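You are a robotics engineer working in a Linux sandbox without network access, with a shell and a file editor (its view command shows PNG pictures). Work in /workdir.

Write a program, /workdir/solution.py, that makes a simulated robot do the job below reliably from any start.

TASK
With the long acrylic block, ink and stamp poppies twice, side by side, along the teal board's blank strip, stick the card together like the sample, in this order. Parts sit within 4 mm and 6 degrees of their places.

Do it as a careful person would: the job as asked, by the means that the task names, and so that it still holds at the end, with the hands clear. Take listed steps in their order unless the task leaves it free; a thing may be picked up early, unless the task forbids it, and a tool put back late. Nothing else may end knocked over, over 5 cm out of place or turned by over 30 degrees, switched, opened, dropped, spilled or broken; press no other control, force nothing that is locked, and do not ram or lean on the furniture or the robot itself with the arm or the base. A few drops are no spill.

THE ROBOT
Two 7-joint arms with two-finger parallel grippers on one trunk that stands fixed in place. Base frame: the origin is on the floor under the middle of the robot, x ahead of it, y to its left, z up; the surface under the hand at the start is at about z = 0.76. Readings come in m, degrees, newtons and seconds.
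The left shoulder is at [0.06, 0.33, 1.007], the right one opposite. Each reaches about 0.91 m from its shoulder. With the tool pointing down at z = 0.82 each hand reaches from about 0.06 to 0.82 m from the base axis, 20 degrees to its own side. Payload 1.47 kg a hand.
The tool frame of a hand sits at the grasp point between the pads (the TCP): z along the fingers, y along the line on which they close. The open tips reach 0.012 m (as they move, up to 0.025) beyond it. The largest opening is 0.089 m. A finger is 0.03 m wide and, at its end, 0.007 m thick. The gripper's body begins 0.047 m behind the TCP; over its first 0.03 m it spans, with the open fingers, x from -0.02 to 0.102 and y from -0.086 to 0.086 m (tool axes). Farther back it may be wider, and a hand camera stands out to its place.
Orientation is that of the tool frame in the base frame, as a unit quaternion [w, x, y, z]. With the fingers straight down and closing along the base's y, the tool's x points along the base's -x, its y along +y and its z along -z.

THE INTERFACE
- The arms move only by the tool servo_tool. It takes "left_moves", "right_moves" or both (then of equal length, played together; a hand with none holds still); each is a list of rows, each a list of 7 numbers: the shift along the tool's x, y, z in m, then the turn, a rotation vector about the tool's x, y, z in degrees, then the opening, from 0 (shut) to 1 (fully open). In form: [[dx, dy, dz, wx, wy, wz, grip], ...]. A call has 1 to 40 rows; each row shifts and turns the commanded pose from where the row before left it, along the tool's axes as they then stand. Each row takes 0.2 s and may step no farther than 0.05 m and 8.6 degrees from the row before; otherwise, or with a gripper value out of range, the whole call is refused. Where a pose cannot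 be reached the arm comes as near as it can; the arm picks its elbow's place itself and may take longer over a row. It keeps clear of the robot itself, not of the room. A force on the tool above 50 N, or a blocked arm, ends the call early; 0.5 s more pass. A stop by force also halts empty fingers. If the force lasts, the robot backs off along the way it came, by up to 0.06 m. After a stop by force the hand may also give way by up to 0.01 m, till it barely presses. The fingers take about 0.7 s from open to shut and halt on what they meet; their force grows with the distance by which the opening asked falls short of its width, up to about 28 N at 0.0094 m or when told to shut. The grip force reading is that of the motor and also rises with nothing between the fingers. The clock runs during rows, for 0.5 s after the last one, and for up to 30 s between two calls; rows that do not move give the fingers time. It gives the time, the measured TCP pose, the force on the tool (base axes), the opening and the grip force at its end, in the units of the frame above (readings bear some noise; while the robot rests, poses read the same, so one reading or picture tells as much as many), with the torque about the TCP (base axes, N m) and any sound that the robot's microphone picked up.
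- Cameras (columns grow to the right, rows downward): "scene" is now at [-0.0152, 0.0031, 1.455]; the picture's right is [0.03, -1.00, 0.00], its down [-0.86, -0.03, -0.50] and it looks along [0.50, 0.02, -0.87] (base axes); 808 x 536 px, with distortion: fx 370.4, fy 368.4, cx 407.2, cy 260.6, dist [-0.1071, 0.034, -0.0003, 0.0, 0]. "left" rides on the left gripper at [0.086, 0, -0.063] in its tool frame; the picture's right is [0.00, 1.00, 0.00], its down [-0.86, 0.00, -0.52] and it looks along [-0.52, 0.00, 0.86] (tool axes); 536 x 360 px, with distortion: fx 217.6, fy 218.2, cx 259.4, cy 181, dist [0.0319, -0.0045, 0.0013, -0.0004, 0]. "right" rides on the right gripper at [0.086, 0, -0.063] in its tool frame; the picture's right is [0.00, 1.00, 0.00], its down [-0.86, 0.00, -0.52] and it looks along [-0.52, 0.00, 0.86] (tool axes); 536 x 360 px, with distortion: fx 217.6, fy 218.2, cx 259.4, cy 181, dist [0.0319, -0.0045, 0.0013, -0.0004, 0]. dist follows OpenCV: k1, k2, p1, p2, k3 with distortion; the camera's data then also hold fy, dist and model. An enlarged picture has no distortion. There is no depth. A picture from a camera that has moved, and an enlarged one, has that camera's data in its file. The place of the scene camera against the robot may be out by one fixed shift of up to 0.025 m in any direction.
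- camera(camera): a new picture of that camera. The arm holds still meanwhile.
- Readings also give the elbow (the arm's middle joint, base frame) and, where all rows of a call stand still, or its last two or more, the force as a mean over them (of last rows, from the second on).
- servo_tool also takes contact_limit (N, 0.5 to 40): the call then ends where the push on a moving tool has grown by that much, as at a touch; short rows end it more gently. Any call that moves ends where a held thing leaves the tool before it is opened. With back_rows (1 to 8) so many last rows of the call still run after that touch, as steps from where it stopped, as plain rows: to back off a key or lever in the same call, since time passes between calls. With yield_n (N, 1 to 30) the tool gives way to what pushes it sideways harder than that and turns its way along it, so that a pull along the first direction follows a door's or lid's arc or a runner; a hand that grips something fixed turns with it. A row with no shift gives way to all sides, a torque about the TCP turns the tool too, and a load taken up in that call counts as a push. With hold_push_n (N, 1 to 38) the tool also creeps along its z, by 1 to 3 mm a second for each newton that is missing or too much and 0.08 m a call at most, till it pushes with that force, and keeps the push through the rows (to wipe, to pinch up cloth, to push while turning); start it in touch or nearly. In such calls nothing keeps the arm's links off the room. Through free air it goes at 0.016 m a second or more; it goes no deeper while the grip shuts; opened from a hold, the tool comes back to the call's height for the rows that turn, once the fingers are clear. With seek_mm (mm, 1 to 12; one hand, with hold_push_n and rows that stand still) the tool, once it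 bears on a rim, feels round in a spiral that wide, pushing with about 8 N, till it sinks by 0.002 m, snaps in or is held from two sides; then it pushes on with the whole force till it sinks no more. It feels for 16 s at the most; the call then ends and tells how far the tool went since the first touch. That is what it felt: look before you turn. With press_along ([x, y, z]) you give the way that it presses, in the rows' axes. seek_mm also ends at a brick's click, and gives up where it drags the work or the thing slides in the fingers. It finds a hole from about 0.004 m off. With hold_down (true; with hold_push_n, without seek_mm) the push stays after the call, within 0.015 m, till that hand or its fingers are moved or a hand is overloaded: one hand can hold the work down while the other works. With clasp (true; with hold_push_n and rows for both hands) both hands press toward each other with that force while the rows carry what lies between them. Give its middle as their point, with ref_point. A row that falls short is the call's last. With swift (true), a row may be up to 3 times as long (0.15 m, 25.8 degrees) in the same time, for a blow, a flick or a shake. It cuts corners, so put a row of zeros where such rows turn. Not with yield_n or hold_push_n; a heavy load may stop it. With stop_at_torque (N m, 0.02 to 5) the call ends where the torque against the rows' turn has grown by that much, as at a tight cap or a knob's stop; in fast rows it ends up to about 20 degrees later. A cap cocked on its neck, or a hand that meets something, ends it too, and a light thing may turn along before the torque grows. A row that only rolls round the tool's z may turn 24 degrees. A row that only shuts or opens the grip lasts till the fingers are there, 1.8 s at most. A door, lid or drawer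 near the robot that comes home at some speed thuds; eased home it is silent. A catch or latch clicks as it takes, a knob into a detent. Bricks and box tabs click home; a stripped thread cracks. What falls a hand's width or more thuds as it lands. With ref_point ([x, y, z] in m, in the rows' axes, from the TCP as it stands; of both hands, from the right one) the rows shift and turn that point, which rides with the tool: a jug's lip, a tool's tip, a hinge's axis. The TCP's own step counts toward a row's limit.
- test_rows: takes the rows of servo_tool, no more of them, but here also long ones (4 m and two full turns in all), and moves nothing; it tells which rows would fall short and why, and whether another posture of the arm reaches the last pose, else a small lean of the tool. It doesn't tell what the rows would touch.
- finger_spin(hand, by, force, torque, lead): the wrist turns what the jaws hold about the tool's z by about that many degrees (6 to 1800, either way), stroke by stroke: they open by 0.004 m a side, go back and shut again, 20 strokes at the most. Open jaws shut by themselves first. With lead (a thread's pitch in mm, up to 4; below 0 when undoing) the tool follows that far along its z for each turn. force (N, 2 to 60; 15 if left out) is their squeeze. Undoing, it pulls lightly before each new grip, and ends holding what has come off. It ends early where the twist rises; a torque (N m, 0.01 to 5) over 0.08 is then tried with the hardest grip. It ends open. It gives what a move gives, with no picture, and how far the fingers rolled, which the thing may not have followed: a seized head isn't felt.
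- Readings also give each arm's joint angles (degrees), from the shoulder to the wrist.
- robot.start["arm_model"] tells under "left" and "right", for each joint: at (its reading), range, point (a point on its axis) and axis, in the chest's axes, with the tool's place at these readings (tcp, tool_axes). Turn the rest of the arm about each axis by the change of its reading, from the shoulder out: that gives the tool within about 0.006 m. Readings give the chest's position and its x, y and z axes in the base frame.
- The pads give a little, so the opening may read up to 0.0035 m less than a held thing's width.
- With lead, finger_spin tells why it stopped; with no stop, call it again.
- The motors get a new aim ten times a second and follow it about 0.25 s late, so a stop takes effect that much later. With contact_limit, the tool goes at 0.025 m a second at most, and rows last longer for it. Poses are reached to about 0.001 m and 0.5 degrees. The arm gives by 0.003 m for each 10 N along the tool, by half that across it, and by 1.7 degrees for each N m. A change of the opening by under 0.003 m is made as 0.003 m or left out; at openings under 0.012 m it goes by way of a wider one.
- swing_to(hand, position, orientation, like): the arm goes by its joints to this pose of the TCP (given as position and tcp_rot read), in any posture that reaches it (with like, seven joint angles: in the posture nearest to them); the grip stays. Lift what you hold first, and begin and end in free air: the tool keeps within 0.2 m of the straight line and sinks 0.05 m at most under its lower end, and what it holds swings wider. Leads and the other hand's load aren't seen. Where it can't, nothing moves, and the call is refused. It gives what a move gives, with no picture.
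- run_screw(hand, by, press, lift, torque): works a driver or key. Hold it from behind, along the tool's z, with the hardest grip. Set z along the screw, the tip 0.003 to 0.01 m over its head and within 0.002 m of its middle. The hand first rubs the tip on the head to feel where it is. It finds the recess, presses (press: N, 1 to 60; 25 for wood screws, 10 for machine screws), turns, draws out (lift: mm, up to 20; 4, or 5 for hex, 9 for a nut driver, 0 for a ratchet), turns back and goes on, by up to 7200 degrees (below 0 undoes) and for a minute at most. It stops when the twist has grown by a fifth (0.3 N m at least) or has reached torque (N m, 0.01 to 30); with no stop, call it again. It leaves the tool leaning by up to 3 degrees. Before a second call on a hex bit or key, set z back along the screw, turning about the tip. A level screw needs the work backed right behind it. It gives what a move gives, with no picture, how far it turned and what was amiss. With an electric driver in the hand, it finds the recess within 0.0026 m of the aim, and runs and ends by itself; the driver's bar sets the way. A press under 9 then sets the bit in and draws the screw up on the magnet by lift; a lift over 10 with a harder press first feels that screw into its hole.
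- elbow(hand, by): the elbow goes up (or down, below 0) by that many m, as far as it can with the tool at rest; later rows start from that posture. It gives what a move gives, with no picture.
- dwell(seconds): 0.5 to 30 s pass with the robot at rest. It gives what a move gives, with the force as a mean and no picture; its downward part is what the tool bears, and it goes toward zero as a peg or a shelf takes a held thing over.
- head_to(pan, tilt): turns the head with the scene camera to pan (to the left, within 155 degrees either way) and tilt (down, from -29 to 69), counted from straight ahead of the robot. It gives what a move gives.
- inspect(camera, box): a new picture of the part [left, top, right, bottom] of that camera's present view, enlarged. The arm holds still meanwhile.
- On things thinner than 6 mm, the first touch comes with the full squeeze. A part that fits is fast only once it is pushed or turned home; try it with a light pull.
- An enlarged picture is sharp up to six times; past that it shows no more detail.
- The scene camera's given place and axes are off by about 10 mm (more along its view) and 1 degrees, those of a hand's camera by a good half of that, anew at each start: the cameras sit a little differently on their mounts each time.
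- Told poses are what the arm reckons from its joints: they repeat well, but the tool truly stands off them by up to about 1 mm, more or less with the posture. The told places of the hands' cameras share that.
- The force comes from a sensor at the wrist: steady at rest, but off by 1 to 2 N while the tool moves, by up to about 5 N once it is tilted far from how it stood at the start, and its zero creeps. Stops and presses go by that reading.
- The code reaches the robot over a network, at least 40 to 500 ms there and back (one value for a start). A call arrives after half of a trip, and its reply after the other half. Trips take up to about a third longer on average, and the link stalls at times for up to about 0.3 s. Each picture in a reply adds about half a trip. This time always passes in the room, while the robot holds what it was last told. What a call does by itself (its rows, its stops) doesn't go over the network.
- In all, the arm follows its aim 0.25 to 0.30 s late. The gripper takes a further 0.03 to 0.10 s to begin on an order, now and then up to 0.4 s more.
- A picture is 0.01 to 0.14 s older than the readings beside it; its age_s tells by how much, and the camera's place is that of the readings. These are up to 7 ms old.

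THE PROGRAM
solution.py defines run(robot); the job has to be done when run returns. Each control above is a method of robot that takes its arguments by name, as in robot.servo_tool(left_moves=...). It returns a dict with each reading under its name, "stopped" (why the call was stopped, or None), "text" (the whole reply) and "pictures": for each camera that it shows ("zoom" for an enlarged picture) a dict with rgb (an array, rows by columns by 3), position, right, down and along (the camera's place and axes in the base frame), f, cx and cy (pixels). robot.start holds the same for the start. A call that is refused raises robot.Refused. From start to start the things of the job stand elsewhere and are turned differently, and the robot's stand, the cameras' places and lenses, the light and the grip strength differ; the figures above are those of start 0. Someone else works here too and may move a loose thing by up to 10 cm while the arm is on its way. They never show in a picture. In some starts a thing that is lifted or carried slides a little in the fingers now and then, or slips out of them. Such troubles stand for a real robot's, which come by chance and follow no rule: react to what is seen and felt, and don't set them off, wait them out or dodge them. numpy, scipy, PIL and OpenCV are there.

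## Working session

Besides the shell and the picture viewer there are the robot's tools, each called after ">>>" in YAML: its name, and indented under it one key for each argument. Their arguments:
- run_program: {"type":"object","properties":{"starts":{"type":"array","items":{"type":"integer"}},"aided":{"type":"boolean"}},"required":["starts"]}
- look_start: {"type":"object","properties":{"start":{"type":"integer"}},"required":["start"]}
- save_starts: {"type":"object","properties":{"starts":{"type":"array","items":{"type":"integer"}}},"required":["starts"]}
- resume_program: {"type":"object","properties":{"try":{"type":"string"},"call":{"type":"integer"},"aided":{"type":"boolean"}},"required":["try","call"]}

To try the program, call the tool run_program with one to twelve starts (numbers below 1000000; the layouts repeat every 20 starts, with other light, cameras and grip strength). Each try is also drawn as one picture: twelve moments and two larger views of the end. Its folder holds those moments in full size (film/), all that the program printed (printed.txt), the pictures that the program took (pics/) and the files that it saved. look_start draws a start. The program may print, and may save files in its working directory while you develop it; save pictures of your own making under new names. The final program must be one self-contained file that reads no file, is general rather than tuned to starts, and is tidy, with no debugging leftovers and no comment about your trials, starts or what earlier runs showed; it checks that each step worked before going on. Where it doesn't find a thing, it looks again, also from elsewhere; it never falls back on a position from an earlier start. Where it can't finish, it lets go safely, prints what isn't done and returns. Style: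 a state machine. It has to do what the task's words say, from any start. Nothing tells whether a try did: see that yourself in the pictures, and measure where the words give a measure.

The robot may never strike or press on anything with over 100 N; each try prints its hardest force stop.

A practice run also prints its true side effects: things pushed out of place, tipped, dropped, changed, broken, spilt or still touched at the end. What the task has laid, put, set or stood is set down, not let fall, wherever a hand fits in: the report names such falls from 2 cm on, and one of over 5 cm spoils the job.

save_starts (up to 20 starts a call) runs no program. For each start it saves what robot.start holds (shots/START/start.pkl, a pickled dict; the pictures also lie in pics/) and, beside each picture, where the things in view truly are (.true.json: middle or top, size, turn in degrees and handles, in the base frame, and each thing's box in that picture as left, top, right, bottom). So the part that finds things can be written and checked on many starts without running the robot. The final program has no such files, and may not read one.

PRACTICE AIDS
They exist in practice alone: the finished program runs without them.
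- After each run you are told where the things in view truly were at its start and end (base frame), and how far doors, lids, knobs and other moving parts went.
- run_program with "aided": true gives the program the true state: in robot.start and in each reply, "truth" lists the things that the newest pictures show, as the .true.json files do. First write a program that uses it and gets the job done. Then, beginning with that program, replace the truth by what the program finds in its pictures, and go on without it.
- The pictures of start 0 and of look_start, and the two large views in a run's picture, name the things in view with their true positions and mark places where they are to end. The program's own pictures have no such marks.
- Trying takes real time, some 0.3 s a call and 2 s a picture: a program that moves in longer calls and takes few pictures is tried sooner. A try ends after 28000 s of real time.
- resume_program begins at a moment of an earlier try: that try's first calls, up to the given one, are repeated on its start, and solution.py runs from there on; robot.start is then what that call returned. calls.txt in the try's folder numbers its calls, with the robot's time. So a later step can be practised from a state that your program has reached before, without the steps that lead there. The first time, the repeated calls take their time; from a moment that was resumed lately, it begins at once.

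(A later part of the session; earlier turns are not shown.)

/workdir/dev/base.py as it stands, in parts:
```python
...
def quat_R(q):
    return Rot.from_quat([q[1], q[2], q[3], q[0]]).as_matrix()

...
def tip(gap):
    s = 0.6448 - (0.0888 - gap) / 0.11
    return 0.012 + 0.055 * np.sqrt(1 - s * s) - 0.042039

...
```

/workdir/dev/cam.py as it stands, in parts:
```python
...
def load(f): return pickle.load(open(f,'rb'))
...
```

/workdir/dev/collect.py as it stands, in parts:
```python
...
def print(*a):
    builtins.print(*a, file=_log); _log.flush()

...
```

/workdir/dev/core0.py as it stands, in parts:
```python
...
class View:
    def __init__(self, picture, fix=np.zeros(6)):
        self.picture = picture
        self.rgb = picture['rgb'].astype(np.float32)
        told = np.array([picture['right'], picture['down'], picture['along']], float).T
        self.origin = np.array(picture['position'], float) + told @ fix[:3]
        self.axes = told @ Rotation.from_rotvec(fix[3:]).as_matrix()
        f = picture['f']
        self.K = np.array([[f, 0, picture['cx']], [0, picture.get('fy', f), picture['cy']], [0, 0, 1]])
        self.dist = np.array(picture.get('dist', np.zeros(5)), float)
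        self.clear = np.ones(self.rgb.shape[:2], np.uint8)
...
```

View /tmp/a.png

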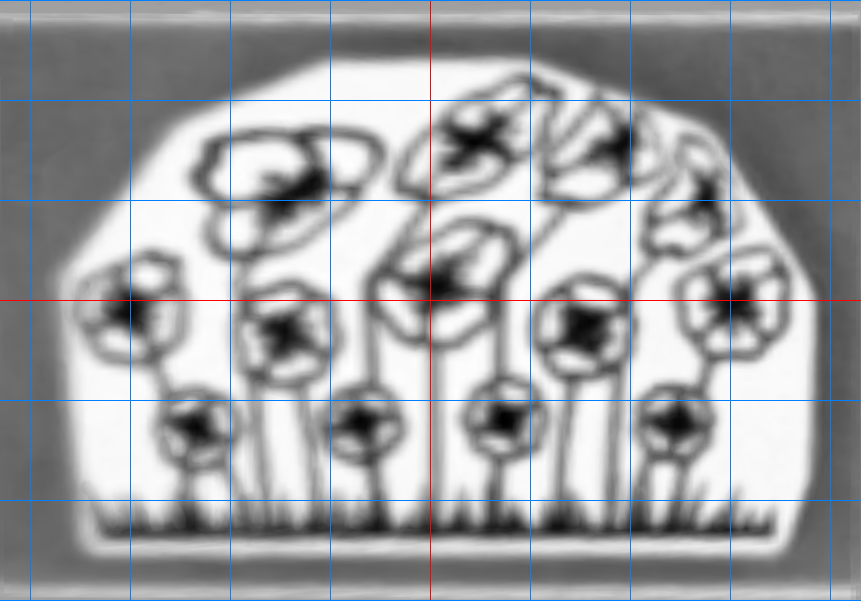

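```bash
mkdir -p /workdir/dev/parts; cd /workdir/dev/parts; cat > p1_geometry.py <<'E'
"""Stamp two poppy prints on the blank strip, then stick the card together like the sample.

Flat things are described in their own frame: axis a points to the top of the finished
card, axis b to its left. Sizes in the drawings are in mm, everything else is in m,
degrees and N. The job itself is the state machine `Job` at the end of the file.
"""
from dataclasses import dataclass, field

import cv2
import numpy as np
from scipy.optimize import least_squares
from scipy.spatial.transform import Rotation

MM = 0.001

# Heights in the base frame. Each hand ties its own readings to them by touching the card.
TABLE_Z = 0.760
LABEL_Z = 0.764          # back of the stamp, seen through the block
BOARD_Z = 0.771
CARD_Z = 0.7726
FELT_Z = 0.778
STAND_Z = 0.7788         # top of the little stands that hold the parts ready
EASEL_Z = 0.892
TRAVEL_Z = 0.94          # an empty hand clears the easel here
PAPER = 0.0024           # thickness of a part with its sticky foam


# ---------------------------------------------------------------- plane geometry

def rot2(degrees):
    c, s = np.cos(np.radians(degrees)), np.sin(np.radians(degrees))
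    return np.array([[c, -s], [s, c]])


def wrap(degrees, period=360.0):
    return (degrees + period / 2) % period - period / 2


def lift(xy, z):
    xy = np.asarray(xy, float)
    return np.concatenate([xy, np.broadcast_to(z, xy.shape[:-1])[..., None]], axis=-1)


def prism(outline, low, high):
    return np.vstack([lift(outline, low), lift(outline, high)])


def rectangle(a, b, centre=(0, 0)):
    return (np.array([[-a, -b], [a, -b], [a, b], [-a, b]]) / 2 + centre) * MM


def circle(radius, centre=(0, 0), degrees=np.arange(0, 360, 10)):
    turn = np.radians(degrees)
    return (radius * np.stack([np.cos(turn), np.sin(turn)], axis=1) + centre) * MM


def depth_in(outline, xy):
    """How far a point lies inside an outline; negative outside."""
    return cv2.pointPolygonTest(np.float32(outline / MM), tuple(float(v) for v in xy / MM), True) * MM


class Pose:
    """Place and turn of a flat thing. p * q is q, given in p's frame, seen from outside."""

    def __init__(self, xy=(0, 0), yaw=0.0):
        self.xy, self.yaw = np.array(xy, float), float(yaw)

    def at(self, local):
        return self.xy + np.asarray(local, float) @ rot2(self.yaw).T

    def local(self, xy):
        return (np.asarray(xy, float) - self.xy) @ rot2(self.yaw)

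    def inverse(self):
        return Pose(self.local((0, 0)), -self.yaw)

    def __mul__(self, other):
        return Pose(self.at(other.xy), self.yaw + other.yaw)

    def distance(self, other):
        return float(np.linalg.norm(self.xy - other.xy))

    def close_to(self, other, distance, degrees, period=360.0):
        return self.distance(other) <= distance and abs(wrap(self.yaw - other.yaw, period)) <= degrees

    def turned_towards(self, yaw, period):
        """The same pose of a symmetric thing, named by the turn that is nearest to yaw."""
        return Pose(self.xy, yaw + wrap(self.yaw - yaw, period))


def spot(a, b, yaw=0.0):
    return Pose((a * MM, b * MM), yaw)


E
cat > p2_vision.py <<'E'
# ---------------------------------------------------------------- colours

def ramp(value, low, high):
    return np.clip((value - low) / (high - low), 0, 1)


def warmth(rgb):
    return (rgb[..., 0] - rgb[..., 1]) / (rgb[..., 0] + rgb[..., 1] + 10)


def yellowness(rgb):
    return (rgb[..., 1] - rgb[..., 2]) / (rgb[..., 1] + rgb[..., 2] + 10)


def teal(rgb):
    return ramp(warmth(rgb), -0.05, -0.17) * ramp(rgb.max(axis=-1), 30, 60)


def pale(rgb):
    return ramp(warmth(rgb), -0.17, -0.04) * ramp(rgb.max(axis=-1), 30, 70)


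def white(rgb):
    return pale(rgb) * ramp(yellowness(rgb), 0.12, 0.05)


def red(rgb):
    return ramp(warmth(rgb) - np.maximum(yellowness(rgb), 0), 0.08, 0.35)


def orange(rgb):
    return ramp(yellowness(rgb), 0.08, 0.33) * ramp(warmth(rgb), -0.1, 0.05)


def green(rgb):
    return ramp(yellowness(rgb), 0.04, 0.22) * ramp(warmth(rgb), -0.02, -0.14)


def black(rgb):
    return ramp(rgb.max(axis=-1), 120, 50) * ramp(np.abs(warmth(rgb)), 0.2, 0.08)


def navy(rgb):
    rgb = cv2.GaussianBlur(rgb, (0, 0), 0.8)
    return ramp(warmth(rgb) + yellowness(rgb), -0.08, -0.3) * ramp(rgb.max(axis=-1), 150, 100)


def brightness(rgb):
    return rgb[..., 2] / 128


def inked(rgb):
    """Thin dark marks, whatever the light on the paper around them."""
    grey = rgb.mean(axis=-1)
    return 2 * (1 - grey / (cv2.morphologyEx(grey, cv2.MORPH_CLOSE, np.ones((13, 13))) + 5))


# ---------------------------------------------------------------- pictures

class View:
    """A picture with its camera. fix corrects the told mount: a shift and a rotation vector."""

    def __init__(self, picture, fix=np.zeros(6), level=0.0):
        self.picture = picture
        told = np.array([picture['right'], picture['down'], picture['along']], float).T
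        self.origin = np.array(picture['position'], float) + told @ fix[:3] - (0, 0, level)
        self.axes = told @ Rotation.from_rotvec(fix[3:]).as_matrix()
        self.focal = np.array([picture['f'], picture.get('fy', picture['f'])], float)
        self.centre = np.array([picture['cx'], picture['cy']], float)
        self.dist = np.array(picture.get('dist', np.zeros(5)), float)
        self.clear = np.ones(picture['rgb'].shape[:2], np.uint8)

    def project(self, points):
        seen = (points - self.origin) @ self.axes
        flat = np.clip(seen[..., :2] / np.maximum(seen[..., 2:], 1e-3), -1.8, 1.8)
        x, y = flat[..., 0], flat[..., 1]
        k1, k2, p1, p2, k3 = self.dist
        r2 = x * x + y * y
        radial = 1 + r2 * (k1 + r2 * (k2 + r2 * k3))
        bent = np.stack([x * radial + 2 * p1 * x * y + p2 * (r2 + 2 * x * x),
                         y * radial + 2 * p2 * x * y + p1 * (r2 + 2 * y * y)], axis=-1)
        return bent * self.focal + self.centre

    def ground(self, pixels, z):
        """Where the rays through these pixels meet the level z."""
        flat = ((pixels - self.centre) / self.focal).reshape(-1, 1, 2)
        rays = lift(cv2.undistortPoints(flat, np.eye(3), self.dist).reshape(-1, 2), 1.0) @ self.axes.T
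        return self.origin[:2] + rays[:, :2] * ((z - self.origin[2]) / rays[:, 2:])

    def hide(self, corners):
        """Leave the convex body with these corners out of all measurements."""
        body = (corners[:, None] + (corners - corners[:, None]) * np.linspace(0, 1, 9)[:, None, None, None])
        body = body.reshape(-1, 3)
        body = body[(body - self.origin) @ self.axes[:, 2] > 0.005]
        if len(body) >= 3:
            cv2.fillConvexPoly(self.clear, cv2.convexHull(self.project(body).astype(np.int32)), 0)

    def sample(self, colour, points):
        """A colour measure at a 2-D array of points, and which of them are in sight."""
        pixels = self.project(points).astype(np.float32)
        measure = colour(self.picture['rgb'].astype(np.float32)).astype(np.float32)
        return (cv2.remap(measure, pixels, None, cv2.INTER_LINEAR),
                cv2.remap(self.clear, pixels, None, cv2.INTER_NEAREST).astype(np.float32))

    def plan(self, colour, pose, z, half, cell):
        """The level z around a pose as seen from above; columns run along a, rows along b."""
        a, b = (np.arange(-n, n + 1) * cell for n in np.broadcast_to(half, 2))
        return self.sample(colour, lift(pose.at(np.stack(np.meshgrid(a, b), axis=-1)), z))


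class Pattern:
    """How a flat thing looks from above in one colour measure: values, and where they count."""

    def __init__(self, colour, outline, band, cell=0.25 * MM):
        """A filled outline, judged within band of its edge."""
        self.colour, self.band, self.cell = colour, band, cell
        self.extent = np.abs(outline).max(axis=0) + band
        self.half = np.ceil(self.extent / cell).astype(int)
        self.values = np.zeros(2 * self.half[::-1] + 1, np.float32)
        self.paint(outline, 1.0)
        inside = self.values.astype(np.uint8)
        from_edge = sum(cv2.distanceTransform(side, cv2.DIST_L2, 3) for side in (inside, 1 - inside))
        self.inside = self.values.copy()
        self.weights = np.float32(from_edge * cell <= band)

    def paint(self, outline, value):
        corners = np.round((outline / self.cell + self.half) * 16).astype(np.int32)
        cv2.fillPoly(self.values, [corners], value, shift=4)

    def resampled(self, cell):
        half = np.ceil(self.extent / cell).astype(int)
        scale = self.cell / cell
        shrink = np.column_stack([np.eye(2) * scale, half - self.half * scale])
        soft = [cv2.GaussianBlur(layer, (0, 0), blur / self.cell)
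                for layer, blur in ((self.values, max(0.6 * cell, 0.5 * MM)), (self.weights, 0.4 * cell))]
        return half, [cv2.warpAffine(layer, shrink, tuple(int(n) for n in 2 * half + 1)) for layer in soft]


def correlate(image, clear, values, weights):
    """Normalised correlation over the pixels in sight, for every shift of the pattern."""
    def total(layer, kernel):
        return cv2.matchTemplate(layer, kernel, cv2.TM_CCORR)

    values = values - np.float32(np.average(values, weights=weights))
    count = total(clear, weights) + 1e-3
    image_sum, pattern_sum = total(clear * image, weights), total(clear, weights * values)
    image_spread = total(clear * image ** 2, weights) - image_sum ** 2 / count
    pattern_spread = total(clear, weights * values ** 2) - pattern_sum ** 2 / count
    shared = total(clear * image, weights * values) - image_sum * pattern_sum / count
    spread = np.maximum(pattern_spread * (image_spread + 0.004 * count), 1e-6)
    in_sight = pattern_spread / np.sum(weights * values ** 2)
    return shared / np.sqrt(spread) * ramp(in_sight, 0.2, 0.4)


def best_pose(view, pattern, near, z, reach, turn, cell):
    """One pass over all shifts within reach and all turns within turn, on a grid of cell."""
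    half, (values, weights) = pattern.resampled(cell)
    shifts = int(np.ceil(reach / cell))
    radius = int(np.hypot(*half) + 1.42 * shifts) + 1
    layers = view.plan(pattern.colour, near, z, radius, cell)
    step = np.degrees(1.5 / np.hypot(*half))
    steps = int(np.ceil(turn / step))
    best = Pose(near.xy, near.yaw), -1.0
    for yaw in np.linspace(-turn, turn, 2 * steps + 1):
        turned = np.column_stack([rot2(yaw), radius - rot2(yaw) @ (half + shifts)])
        size = tuple(int(n) for n in 2 * (half + shifts) + 1)
        image, clear = (cv2.warpAffine(layer, turned, size, flags=cv2.INTER_LINEAR | cv2.WARP_INVERSE_MAP)
                        for layer in layers)
        _, quality, _, peak = cv2.minMaxLoc(correlate(image, clear, values, weights))
        if quality > best[1]:
            best = near * Pose(yaw=yaw) * Pose((np.array(peak) - shifts) * cell), quality
    return best, step


def match(view, pattern, near, z, reach, turn):
    """The pose at level z where the pattern fits best, from coarse to fine, and how well it fits."""
    cell = max(min(reach / 8, pattern.band / 2), pattern.cell)
    while True:
        (near, quality), step = best_pose(view, pattern, near, z, reach, turn, cell)
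        if cell <= pattern.cell:
            return near, quality
        reach, turn, cell = 2 * cell, min(turn, 1.5 * step), max(cell / 2.5, pattern.cell)


def edge_points(outline, spacing):
    """Points along an anticlockwise outline, with their outward normals."""
    points, normals = [], []
    for p, q in zip(outline, np.roll(outline, -1, axis=0)):
        length = np.linalg.norm(q - p)
        count = max(1, int(length / spacing))
        points += [p + (q - p) * (i + 0.5) / count for i in range(count)]
        normals += [np.array([q[1] - p[1], p[0] - q[0]]) / length] * count
    return np.array(points), np.array(normals)


def find_edges(view, points, normals, z, reach):
    """Where pale paper gives way to teal along each normal, and which of them are sound."""
    steps = np.linspace(-reach, reach, 41)
    lines = lift(points[:, None] + steps[:, None] * normals[:, None], z)
    profile, clear = view.sample(lambda rgb: rgb[..., 0], lines)
    fall = -np.gradient(cv2.GaussianBlur(profile, (9, 1), 1.5), axis=1)
    peak = fall.max(axis=1)
    around_peak = np.abs(np.arange(len(steps)) - fall.argmax(axis=1)[:, None]) <= 8
    weight = np.maximum(fall - 0.5 * peak[:, None], 0) * around_peak + 1e-12
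    offset = weight @ steps / weight.sum(axis=1)
    sound = clear.all(axis=1) & (np.abs(offset) < 0.85 * reach)
    if sound.any():
        sound &= peak > 0.25 * np.median(peak[sound])
    return points + offset[:, None] * normals, sound


def fit_camera(sightings):
    """From (view, rough pose) of the card seen several ways: the camera's fix, the card's
    pose, and the share of its edge that agrees with them."""
    points, normals = edge_points(CARD_OUTLINE, 3 * MM)
    views, poses = zip(*sightings)
    fix, card = np.zeros(6), poses[-1]
    for reach in (8 * MM, 4 * MM, 2.5 * MM):
        edges = []
        for view, pose in zip(views, poses):
            view = View(view.picture, fix)
            found, sound = find_edges(view, pose.at(points), normals @ rot2(pose.yaw).T, CARD_Z, reach)
            if sound.sum() > 10:
                edges.append((view.picture, view.project(lift(found[sound], CARD_Z)), sound))

        def misfit(x):
            pose = Pose(x[6:8], x[8])
            gaps = [np.sum((pose.local(View(picture, x[:6]).ground(pixels, CARD_Z)) - points[sound])
                           * normals[sound], axis=1) / MM for picture, pixels, sound in edges]
            return np.concatenate(gaps + [x[:3] / 0.01, x[3:6] / 0.02])

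        fit = least_squares(misfit, np.r_[fix, card.xy, card.yaw], loss='cauchy', f_scale=0.4,
                            x_scale=[1e-3] * 8 + [0.1])
        fix, card = fit.x[:6], Pose(fit.x[6:8], fit.x[8])
        poses = [card] * len(views)
    return fix, card, np.sum(np.abs(fit.fun) < 0.6) / (len(points) * len(views))


E
cat > p3_things.py <<'E'
# ---------------------------------------------------------------- the things of the job

CARD_OUTLINE = rectangle(108, 139.7)
BOARD_OUTLINE = rectangle(210, 510, (40, 0))         # in the card's frame, like the easel
EASEL_OUTLINE = rectangle(72, 152, (109, 0))
BLOCK_OUTLINE = rectangle(59, 148)
STRIP_OUTLINE = rectangle(57, 140)
BORDER_OUTLINE = rectangle(10, 140)
BANNER_OUTLINE = np.array([(-10, -32), (0, -27), (10, -32), (10, 32), (0, 27), (-10, 32)]) * MM
POPPY_OUTLINE = np.vstack([circle(6.6, rot2(turn) @ (6.7, 0), turn + np.linspace(-72, 72, 9))
                           for turn in range(0, 360, 72)])
CENTRE_OUTLINE = circle(6)
LABEL_OUTLINE = np.array([(-25, -35), (-16.5, -37.2), (1.5, -38), (17.7, -27.4), (24.7, -9.2),
                          (24.5, 11.3), (18, 26), (2.5, 38), (-25, 35.3)]) * MM

# The stamp's picture: a line of grass, and flowers as (a, b, radius).
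GRASS_OUTLINE = rectangle(2, 67, (-22.3, 0))
LOW_FLOWERS = [(-12.1, 24, 3.8), (-11.8, 7.5, 3.8), (-11.8, -6.7, 3.8), (-12, -23.5, 3.8), (-0.4, 30.3, 5.3),
               (-2.8, 15.1, 5), (1.9, 0.2, 6), (-2.7, -14.4, 5), (-0.2, -29.6, 5.3)]
HIGH_FLOWERS = [(11, 21.3, 5.8), (16.6, 7.7, 6.2), (16.6, -6.7, 6.2), (11, -20.7, 6.2)]


def draw_poppies(pattern, flowers, paper, ink):
    for a, b, radius in flowers:
        for size, value in ((radius + 0.3, ink), (radius - 0.3, paper), (0.33 * radius, ink)):
            pattern.paint(circle(size, (a, b)), value)
    pattern.paint(GRASS_OUTLINE, ink)
    return pattern


def label_pattern():
    pattern = Pattern(brightness, LABEL_OUTLINE, 4 * MM)
    pattern.weights = np.maximum(pattern.weights, pattern.inside)
    return draw_poppies(pattern, LOW_FLOWERS, 1.0, -0.5)


def print_pattern():
    pattern = Pattern(inked, rectangle(48, 68), 3 * MM)
    pattern.weights, pattern.values = pattern.inside, np.zeros_like(pattern.values)
    return draw_poppies(pattern, LOW_FLOWERS + HIGH_FLOWERS, 0.0, 1.0)


def photo_pattern(view, outline, pose, z):
    """The ink marks within an outline, just as they look in this view."""
    pattern = Pattern(inked, 0.95 * outline, 4 * MM)
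    pattern.values, clear = view.plan(inked, pose, z, pattern.half, pattern.cell)
    pattern.weights = pattern.inside * clear
    return pattern


E
cd ..; cat parts/p1_geometry.py parts/p2_vision.py parts/p3_things.py > vis.py
cat > t_vis.py <<'E'
from vis import *
import pickle,glob,time,sys
np.set_printoptions(suppress=True,linewidth=200,precision=2)
P=dict(board=Pattern(teal,BOARD_OUTLINE,24*MM,3*MM),card=Pattern(pale,CARD_OUTLINE,8*MM,0.5*MM),strip=Pattern(white,STRIP_OUTLINE,5*MM),border=Pattern(red,BORDER_OUTLINE,3*MM),
 banner=Pattern(green,BANNER_OUTLINE,3*MM),red=Pattern(red,POPPY_OUTLINE,3*MM),orange=Pattern(orange,POPPY_OUTLINE,3*MM),centre=Pattern(black,CENTRE_OUTLINE,3*MM),felt=Pattern(navy,rectangle(47,75),5*MM),label=label_pattern())
if __name__=='__main__':
  out={}
  for f in sorted(glob.glob('../runs/0*/data.pkl')):
    D=pickle.load(open(f,'rb')); c=Pose(D['c'])
    def T(tag,name,dy=0):
        t=[t for t in D[tag]['truth'] if name in t['name']][0]; return Pose(t['centre'][:2],t['yaw']+dy)
    cards={}
    for n in 'lr':
        s=[]
        for k in range(4):
            v=View(D[f'{n}cal{k}']['pic']); p,q=match(v,P['card'],c*spot(20,-20,5),CARD_Z,0.06,15); s.append((v,p)); out.setdefault('cardq',[]).append([q])
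        fix,card,share=fit_camera(s); cards[n]=card
        out.setdefault('cal',[]).append([*(card.xy-c.xy)*1000,card.yaw,share,np.abs(fix-D['fix'][n]).max()*1000])
    z=STAND_Z+PAPER
    for name,tag,n,true,zz,turn in (('board','scene','s',c,BOARD_Z,30),('strip','strip','r',c*spot(-8,-172),z,20),('border','bor','r',c*spot(70,-172),z,20),('banner','ban','l',c*spot(108,160),z,20),('red','red','l',c*spot(48,198),z,36),('orange','ora','l',c*spot(48,126),z,36),('centre','cen','l',c*spot(-16,198),z,0),('centre','cenlow','l',c*spot(-16,198),z,0),
         ('felt','pad','r',T('pad','ink pad'),FELT_Z,90),('felt','blockhi','r',T('pad','ink pad'),FELT_Z,90),('felt','scene','s',T('pad','ink pad'),FELT_Z,90),('label','block','r',T('block','long acr',90),LABEL_Z,20),('label','blockhi','r',T('block','long acr',90),LABEL_Z,180),('label','scene','s',T('block','long acr',90),LABEL_Z,180)):
        v=View(D[tag]['pic'],D['fix'].get(n,np.zeros(6))); t=time.time()
        p,q=match(v,P[name],true*spot(7,-9,3 if turn else 0),zz,0.3 if tag=='scene' else 0.02,turn)
        e=true.inverse()*p
        if n!='s': e=Pose(e.xy-(cards[n].xy-c.xy)@rot2(true.yaw),e.yaw)
        out.setdefault(name+'/'+tag,[]).append([*e.xy*1000,e.yaw,q,time.time()-t])
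  for k,v in out.items():
    v=np.array(v); print(k.ljust(15),' | '.join(' '.join(f'{x:.2f}' if i>=3 or k=='cardq' else f'{x:.1f}' for x in col) for i,col in enumerate(v.T[:4])),'| %.2f'%v.T[-1].max())
E
python3 t_vis.py
```

```text
cardq           0.71 0.66 0.70 0.56 0.94 0.96 0.97 0.98 0.92 0.95 0.94 0.87 0.89 0.96 0.94 0.79 0.86 0.91 0.92 0.96 0.81 0.85 0.87 0.88 0.86 0.86 0.87 0.85 0.68 0.69 0.70 0.59 0.97 0.97 0.98 0.98 0.90 0.92 0.93 0.95 0.87 0.84 0.87 0.78 0.92 0.91 0.93 0.93 | 0.98
cal             0.3 -0.2 -0.3 0.5 -0.5 -0.3 -0.8 -1.7 -1.0 -2.0 0.5 0.0 | 0.1 -0.1 -1.0 -0.8 -0.6 -0.7 0.4 -0.2 -0.5 -0.2 0.5 2.0 | -0.1 -0.4 0.5 0.4 -0.2 -0.7 0.5 0.1 -0.4 0.5 -0.3 0.4 | 1.01 0.99 0.99 0.94 0.97 0.96 0.97 0.97 0.98 1.00 1.00 1.01 | 0.33
board/scene     -0.2 22.0 -0.2 -8.0 5.3 5.1 | 15.0 -9.0 -4.2 -9.0 4.9 -16.3 | 0.0 0.5 0.0 0.5 0.1 0.5 | 0.77 0.77 0.75 0.67 0.73 0.72 | 0.21
strip/strip     -0.3 -0.5 -0.3 0.1 0.4 -0.0 | -0.5 -0.7 -0.7 -0.1 -0.4 -0.7 | -0.4 0.3 -0.6 0.1 0.5 0.3 | 0.92 0.92 0.90 0.89 0.93 0.95 | 0.56
border/bor      -0.2 -0.4 -0.2 -0.0 -0.2 0.1 | -0.1 -0.1 -0.1 0.5 -0.2 -0.4 | -0.6 0.3 -0.7 0.1 0.7 0.3 | 0.98 0.96 0.98 0.97 0.98 0.97 | 0.25
banner/ban      -0.5 0.2 -0.5 0.1 -0.1 -0.1 | -0.1 -0.5 -0.3 -0.4 -0.0 0.4 | -0.3 0.2 -0.3 0.4 -0.8 -0.3 | 0.94 0.94 0.90 0.87 0.96 0.97 | 0.17
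red/red         -0.4 -0.1 -0.1 -0.2 0.0 -0.1 | 0.2 -0.5 0.1 -0.2 0.1 0.0 | -0.9 0.8 -0.3 -0.2 -1.9 -0.9 | 0.96 0.94 0.92 0.90 0.94 0.96 | 0.09
orange/ora      -0.7 -0.1 -0.1 -0.2 0.0 -0.2 | 0.2 -0.5 0.1 -0.1 0.4 0.4 | -1.7 0.8 -0.2 0.8 -1.9 -1.9 | 0.90 0.89 0.82 0.79 0.89 0.94 | 0.10
centre/cen      -0.4 0.1 -0.3 0.3 0.5 0.5 | 0.1 -0.5 -0.0 -0.8 0.2 -0.2 | 0.0 0.0 0.0 0.0 0.0 0.0 | 0.83 0.74 0.78 0.72 0.76 0.82 | 0.04
centre/cenlow   -0.5 -0.4 0.0 -0.3 -0.4 -0.1 | 0.7 -0.9 0.3 -0.2 -0.7 0.6 | 0.0 0.0 0.0 0.0 0.0 0.0 | 0.93 0.77 0.88 0.80 0.86 0.90 | 0.04
felt/pad        1.0 0.4 -0.4 0.8 1.0 1.0 | 3.7 4.5 4.4 4.3 3.2 3.1 | -0.5 0.2 -0.8 0.1 0.5 0.2 | 0.93 0.94 0.90 0.92 0.88 0.92 | 0.41
felt/blockhi    4.4 5.8 4.7 5.6 5.6 8.4 | 3.5 2.4 7.9 1.7 0.9 -0.4 | 0.2 0.2 -1.1 0.7 0.1 -0.1 | 0.81 0.79 0.78 0.76 0.88 0.86 | 0.42
felt/scene      -1.8 23.5 -5.0 -6.0 -2.8 6.2 | 20.2 -2.6 -7.3 15.8 15.9 -20.9 | 0.5 1.2 0.1 0.7 -0.5 1.1 | 0.83 0.74 0.77 0.81 0.81 0.86 | 0.66
label/block     -0.5 0.1 -0.6 -0.7 0.2 0.9 | -0.7 -0.9 -0.6 -0.9 -1.0 -0.0 | -0.0 0.6 -0.5 0.2 0.8 0.2 | 0.66 0.69 0.69 0.67 0.67 0.67 | 0.29
label/blockhi   -0.9 0.2 -0.1 -0.7 -0.2 -0.3 | -0.4 -0.3 0.2 -0.4 -0.9 0.2 | 0.1 0.5 -0.2 0.5 0.5 0.1 | 0.65 0.65 0.64 0.68 0.65 0.62 | 0.51
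label/scene     -86.8 216.2 133.1 -201.0 10.7 -167.1 | -230.3 59.3 61.3 -7.8 -8.1 -168.5 | -28.5 101.6 20.6 -85.3 -0.2 -68.5 | 0.54 0.54 0.53 0.53 0.57 0.54 | 1.04
```

```bash
cd /workdir/dev; cat > t2.py <<'E'
from t_vis import *
rows=[]
for f in sorted(glob.glob('../runs/0*/data.pkl'))[:3]:
    D=pickle.load(open(f,'rb')); c=Pose(D['c']); row=[]
    def T(tag,name,dy=0):
        t=[t for t in D[tag]['truth'] if name in t['name']][0]; return Pose(t['centre'][:2],t['yaw']+dy)
    for tag in ('pad','blockhi'):
        v=View(D[tag]['pic'],D['fix']['r']); p=T('pad','ink pad')
        print(p.local(v.origin[:2])*1000,(v.origin[2]-FELT_Z)*1000)
        im=np.stack([v.plan(lambda c:c[...,k],p,FELT_Z,(150,200),0.0003)[0] for k in range(3)],-1)
        im=np.clip(255*(im/255)**0.5*1.5,0,255)
        s=v.plan(navy,p,FELT_Z,(150,200),0.0003)[0]*255
        for x in (im,np.dstack([s]*3)):
            x=np.ascontiguousarray(x.astype(np.uint8)); cv2.rectangle(x,(150-78,200-125),(150+78,200+125),(255,0,0),1); row.append(x)
    rows.append(np.hstack(row))
cv2.imwrite('/tmp/a.png',np.vstack(rows)[:,:,::-1])
E
python3 t2.py; grep -n -i "ink\|pad" ../runs/006_start9/printed.txt ../runs/006_start9/log.txt 2>/dev/null | cut -c1-220 | head -20
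```

```text
[  3.76 103.01] 135.37622254080063
[132.61  94.95] 185.6807787433915
[ -8.4  110.82] 140.7061626003768
[154.5 119.3] 190.5041615408456
[ -5.82 112.93] 133.46458568462404
[174.43 177.85] 182.6434368297284
```

View /tmp/a.png

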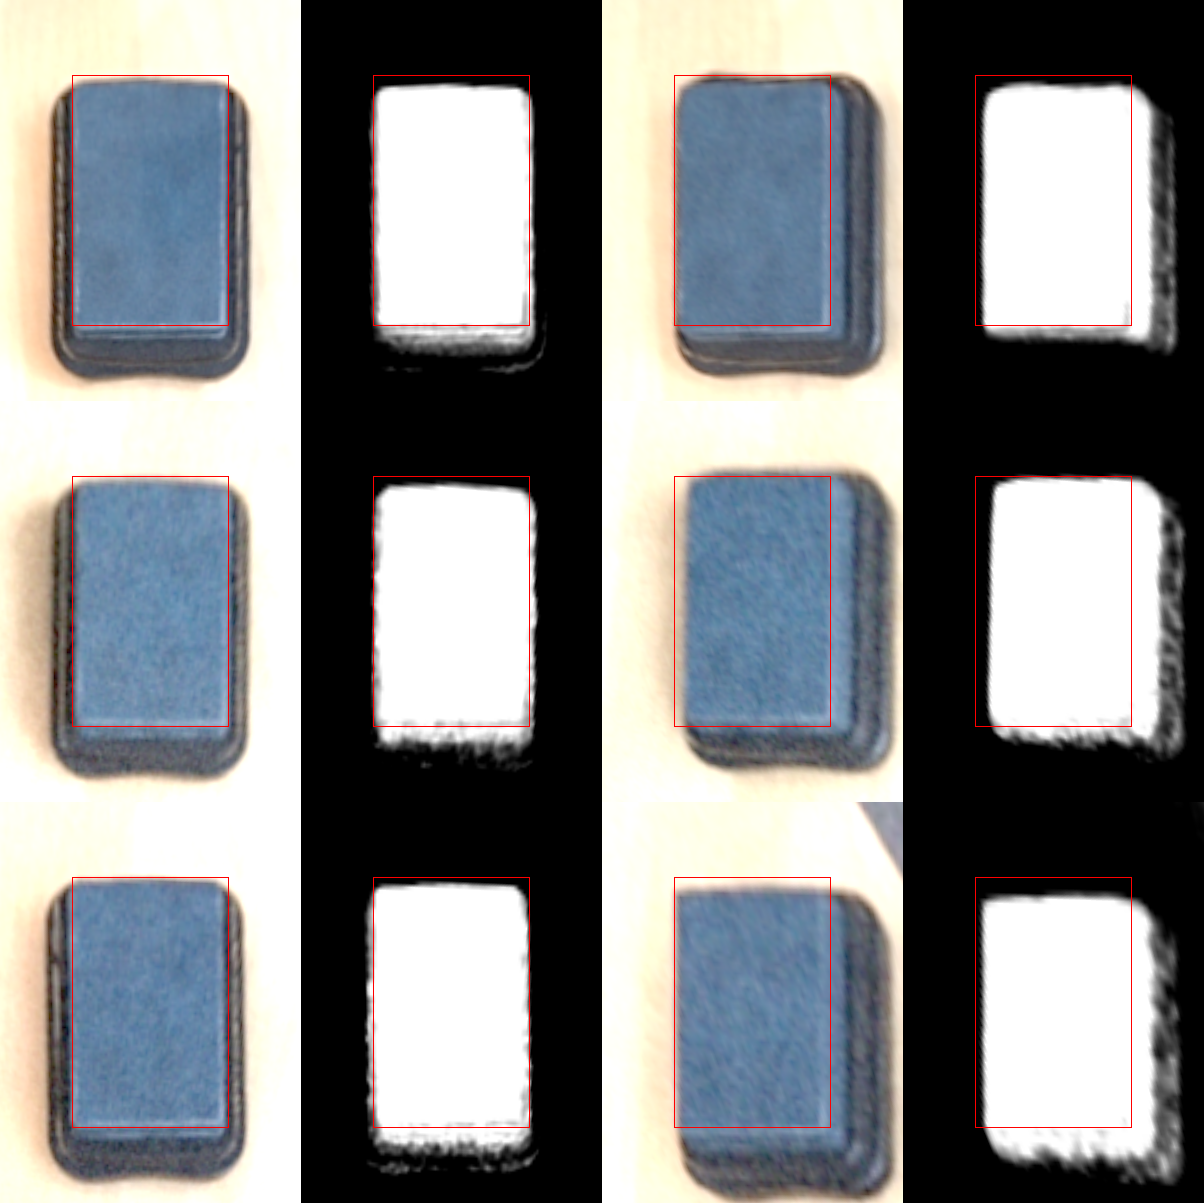

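```bash
cd /workdir/dev; cat > t3.py <<'E'
from t_vis import *
import vis
def lab(ink,high,band,col=brightness):
    p=Pattern(col,LABEL_OUTLINE,band*MM); p.weights=np.maximum(p.weights,p.inside)
    return draw_poppies(p,LOW_FLOWERS+high,1.0,ink)
H=[(11.5,14.3,6.5),(16.5,-4,5.5),(15.7,-17.7,5),(10.8,-26.7,4.5)]
def pr(high):
    p=Pattern(inked,LABEL_OUTLINE*0.95,3*MM); p.weights,p.values=p.inside,np.zeros_like(p.values)
    return draw_poppies(p,LOW_FLOWERS+high,0.0,1.0)
V={'base':lab(-0.5,[],4),'high':lab(-0.5,H,4),'high-1.5':lab(-1.5,H,4),'ink':pr([]),'inkH':pr(H),'print':print_pattern()}
out={}
for f in sorted(glob.glob('../runs/0*/data.pkl')):
    D=pickle.load(open(f,'rb')); c=Pose(D['c'])
    t=[t for t in D['block']['truth'] if 'long acr' in t['name']][0]; true=Pose(t['centre'][:2],t['yaw']+90)
    for k,p in V.items():
        v=View(D['blockhi']['pic'],D['fix']['r'])
        a,q=match(v,p,true*spot(30,20,77),LABEL_Z,0.13,180)
        v.hide(prism(true.at(BLOCK_OUTLINE),0.76,0.78))
        b,q2=match(v,p,true*spot(30,20,77),LABEL_Z,0.13,180)
        v=View(D['scene']['pic']); s,q3=match(v,p,true,LABEL_Z,0.04,180)
        out.setdefault(k,[]).append([a.distance(true)*1000,q,q2,wrap(s.yaw-true.yaw),q3])
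for k,v in out.items(): print(k.ljust(9),*np.array(v).T)
E
python3 t3.py
cat > t4.py <<'E'
from t_vis import *
from base import quat_R,tip
def fingers(gap):
    out=[]
    for s in (1,-1):
        t=tip(gap); g=gap/2
        out.append(np.array([(x*w,s*y,z) for x in (-1,1) for w,y,z in ((0.012,g-0.001,t+0.001),(0.012,g+0.009,t+0.001),(0.018,g-0.001,t-0.03),(0.018,g+0.018,t-0.03),(0.02,g-0.001,-0.06),(0.02,g+0.035,-0.06))]))
    return out
ims=[]
for f in sorted(glob.glob('../runs/0*/data.pkl'))[1:4]:
    D=pickle.load(open(f,'rb')); row=[]
    for tag,n in (('cen','l'),('red','l'),('block','r')):
        d=D[tag]; v=View(d['pic'],D['fix'][n])
        for b in fingers(d['gap']): v.hide(np.array(d['p'])+b@quat_R(d['q']).T)
        im=np.ascontiguousarray((255*(d['pic']['rgb']/255)**0.6).astype(np.uint8))
        cv2.drawContours(im,cv2.findContours(1-v.clear,cv2.RETR_LIST,cv2.CHAIN_APPROX_NONE)[0],-1,(255,0,0),1); row.append(im[150:])
    ims.append(np.hstack(row))
cv2.imwrite('/tmp/a.png',np.vstack(ims)[:,:,::-1])
E
python3 t4.py
```

```text
base      [  0.69   0.97 154.44   1.03   1.24   2.2 ] [0.65 0.65 0.61 0.68 0.65 0.62] [0.46 0.5  0.61 0.4  0.56 0.52] [ 1.15  0.    0.35  0.87 -0.38 20.04] [0.56 0.44 0.49 0.48 0.57 0.48]
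high      [0.69 1.29 0.85 1.1  1.24 2.2 ] [0.67 0.67 0.67 0.7  0.68 0.65] [0.42 0.5  0.61 0.39 0.53 0.49] [ 1.15  0.    0.75  0.68  0.02 19.64] [0.58 0.48 0.53 0.5  0.58 0.46]
high-1.5  [0.91 1.32 0.85 1.1  1.3  2.2 ] [0.65 0.63 0.65 0.67 0.66 0.66] [0.36 0.45 0.55 0.43 0.48 0.45] [ 1.15  0.    0.75  0.78  0.   20.13] [0.55 0.51 0.56 0.47 0.51 0.41]
ink       [ 79.52  59.88  64.76 154.7   43.43  46.8 ] [0.59 0.55 0.59 0.52 0.55 0.58] [0.61 0.55 0.82 0.57 0.63 0.55] [   0.99   -0.4     0.4  -178.75  179.6  -180.  ] [0.43 0.42 0.43 0.55 0.42 0.59]
inkH      [  0.93 172.19   0.83   1.25   1.22   2.16] [0.61 0.52 0.56 0.58 0.59 0.62] [0.59 0.52 0.8  0.55 0.61 0.49] [0.99 0.   0.59 0.59 0.   0.4 ] [0.46 0.45 0.5  0.41 0.35 0.52]
print     [131.55 172.1  155.53 114.37   1.23   2.16] [0.49 0.52 0.49 0.52 0.5  0.55] [0.58 0.52 0.75 0.53 0.57 0.45] [   1.47    0.      1.05 -178.9   135.18 -180.  ] [0.42 0.4  0.44 0.43 0.47 0.49]
```

View /tmp/a.png

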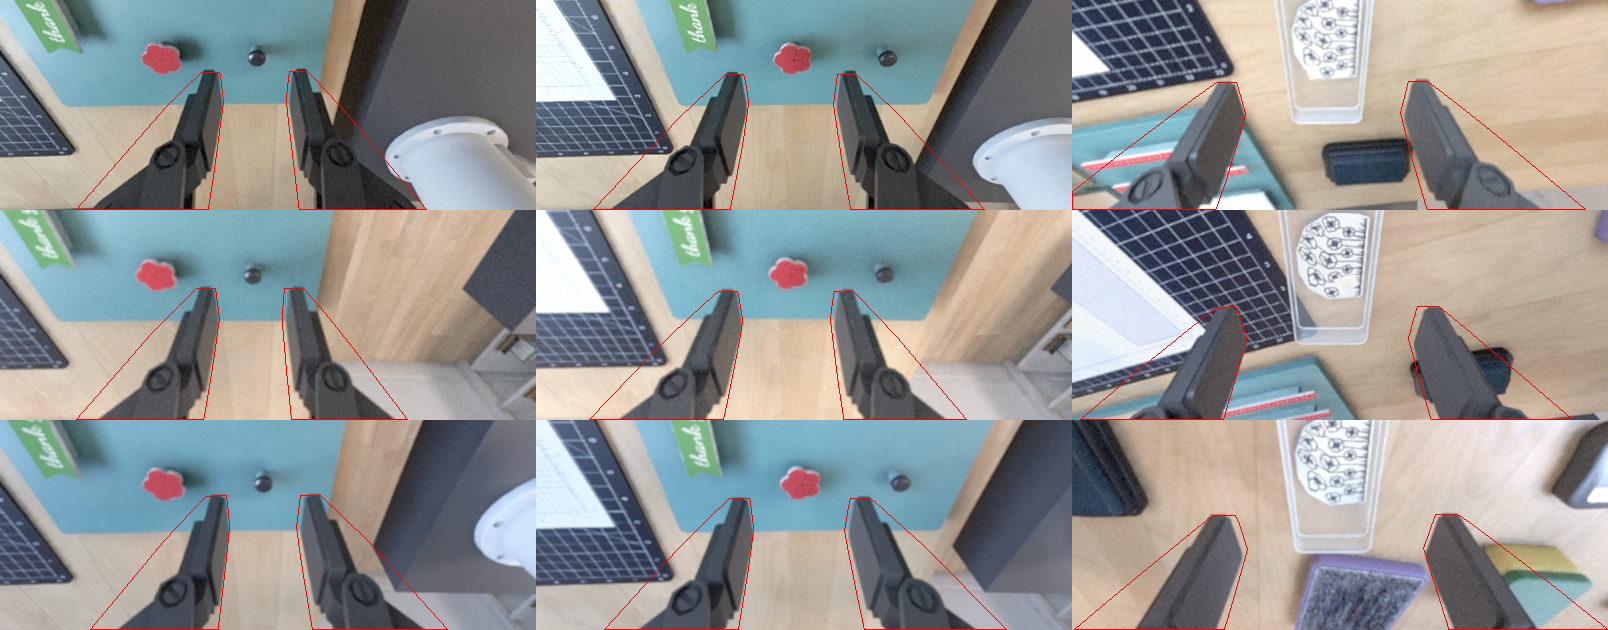

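```bash
cd /workdir/dev; sed -i 's/ramp(in_sight, 0.2, 0.4)/ramp(in_sight, 0.6, 0.8)/' vis.py; cat >> t3.py <<'E'
def combo(rgb): return white(rgb)*ramp(rgb.max(-1),60,140)*0.6-inked(rgb)*0.5*white(cv2.morphologyEx(rgb,cv2.MORPH_CLOSE,np.ones((7,7))))
import glob
for k,p in dict(V,combo=lab(-1.5,H,4,combo)).items():
    r=[]
    for f in ['../runs/002_start0/z_block.pkl','../runs/002_start0/z_right.pkl']:
        v=View(pickle.load(open(f,'rb')))
        a,q=match(v,p,Pose((0.5,-0.3)),LABEL_Z,0.2,180); v.hide(prism(a.at(BLOCK_OUTLINE),0.76,0.78)); b,q2=match(v,p,Pose((0.5,-0.3)),LABEL_Z,0.2,180)
        r+=[*a.xy,a.yaw,q,q2]
    print(k,np.array(r))
E
python3 t3.py
```

```text
base      [  0.69   0.97 154.44   1.03   1.24   2.2 ] [0.65 0.65 0.61 0.68 0.65 0.62] [0.46 0.47 0.61 0.4  0.47 0.52] [ 1.15  0.    0.35  0.87 -0.38 20.04] [0.56 0.44 0.49 0.48 0.57 0.48]
high      [0.69 1.29 0.85 1.1  1.24 2.2 ] [0.67 0.67 0.67 0.7  0.68 0.65] [0.42 0.42 0.53 0.39 0.43 0.49] [ 1.15  0.    0.75  0.68  0.02 19.64] [0.58 0.48 0.53 0.5  0.58 0.46]
high-1.5  [0.91 1.32 0.85 1.1  1.3  2.2 ] [0.65 0.63 0.65 0.67 0.66 0.66] [0.36 0.38 0.44 0.35 0.41 0.45] [ 1.15  0.    0.75  0.78  0.   20.13] [0.55 0.51 0.56 0.47 0.51 0.41]
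ink       [ 79.52  59.88  64.76 154.7   43.43  46.8 ] [0.59 0.55 0.59 0.52 0.55 0.58] [0.59 0.55 0.65 0.53 0.58 0.55] [   0.99   -0.4     0.4  -178.75  179.6  -180.  ] [0.43 0.42 0.43 0.55 0.42 0.59]
inkH      [0.93 1.24 0.83 1.25 1.22 2.16] [0.61 0.5  0.56 0.58 0.59 0.62] [0.52 0.47 0.6  0.52 0.53 0.49] [0.99 0.   0.59 0.59 0.   0.4 ] [0.46 0.45 0.5  0.41 0.35 0.52]
print     [131.55 111.71  77.41 114.37   1.23   2.16] [0.49 0.44 0.5  0.52 0.5  0.55] [0.49 0.44 0.54 0.52 0.51 0.45] [   1.47    0.      1.05 -178.9   135.18 -180.  ] [0.42 0.4  0.44 0.43 0.47 0.49]
base [   0.57   -0.22  -89.61    0.54    0.47    0.29   -0.14 -179.95    0.55    0.46]
high [   0.48   -0.28 -108.87    0.48    0.5     0.29   -0.14 -179.95    0.51    0.45]
high-1.5 [   0.48   -0.28 -109.15    0.45    0.43    0.29   -0.14 -179.95    0.44    0.36]
ink [   0.41   -0.31   -0.22    0.56    0.64    0.33   -0.14 -179.6     0.51    0.55]
inkH [   0.41   -0.3     0.59    0.5     0.55    0.42   -0.09 -179.6     0.5     0.53]
print [   0.41   -0.3     0.63    0.48    0.53    0.32   -0.1  -179.58    0.39    0.34]
combo [   0.57   -0.22  -89.52    0.43    0.38    0.29   -0.14 -179.95    0.42    0.33]
```

```bash
cd /workdir/dev; cat > t5.py <<'E'
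from t_vis import *
v=View(pickle.load(open('../runs/002_start0/z_block.pkl','rb')))
print(v.focal,v.centre,v.picture.keys())
im=np.stack([v.plan(lambda c:c[...,k],Pose((0.5,-0.3)),LABEL_Z,(268,200),0.0007)[0] for k in range(3)],-1).astype(np.uint8)
a=v.picture['rgb']; im=np.ascontiguousarray(im.transpose(1,0,2)[::-1,::-1])[:a.shape[0]]
cv2.imwrite('/tmp/a.png',np.hstack([a[:im.shape[0]],im])[:,:,::-1])
print([ (t['name'],t['centre'],t['yaw']) for t in __import__('json').load(open('../shots/0/pics/000_scene.true.json')) if 'block' in t['name']] if 0 else '')
E
python3 t5.py
```

```text
[1739.1 1739.1] [-310.2  345.7] dict_keys(['position', 'right', 'down', 'along', 'f', 'cx', 'cy', 'age_s', 'rgb'])
```

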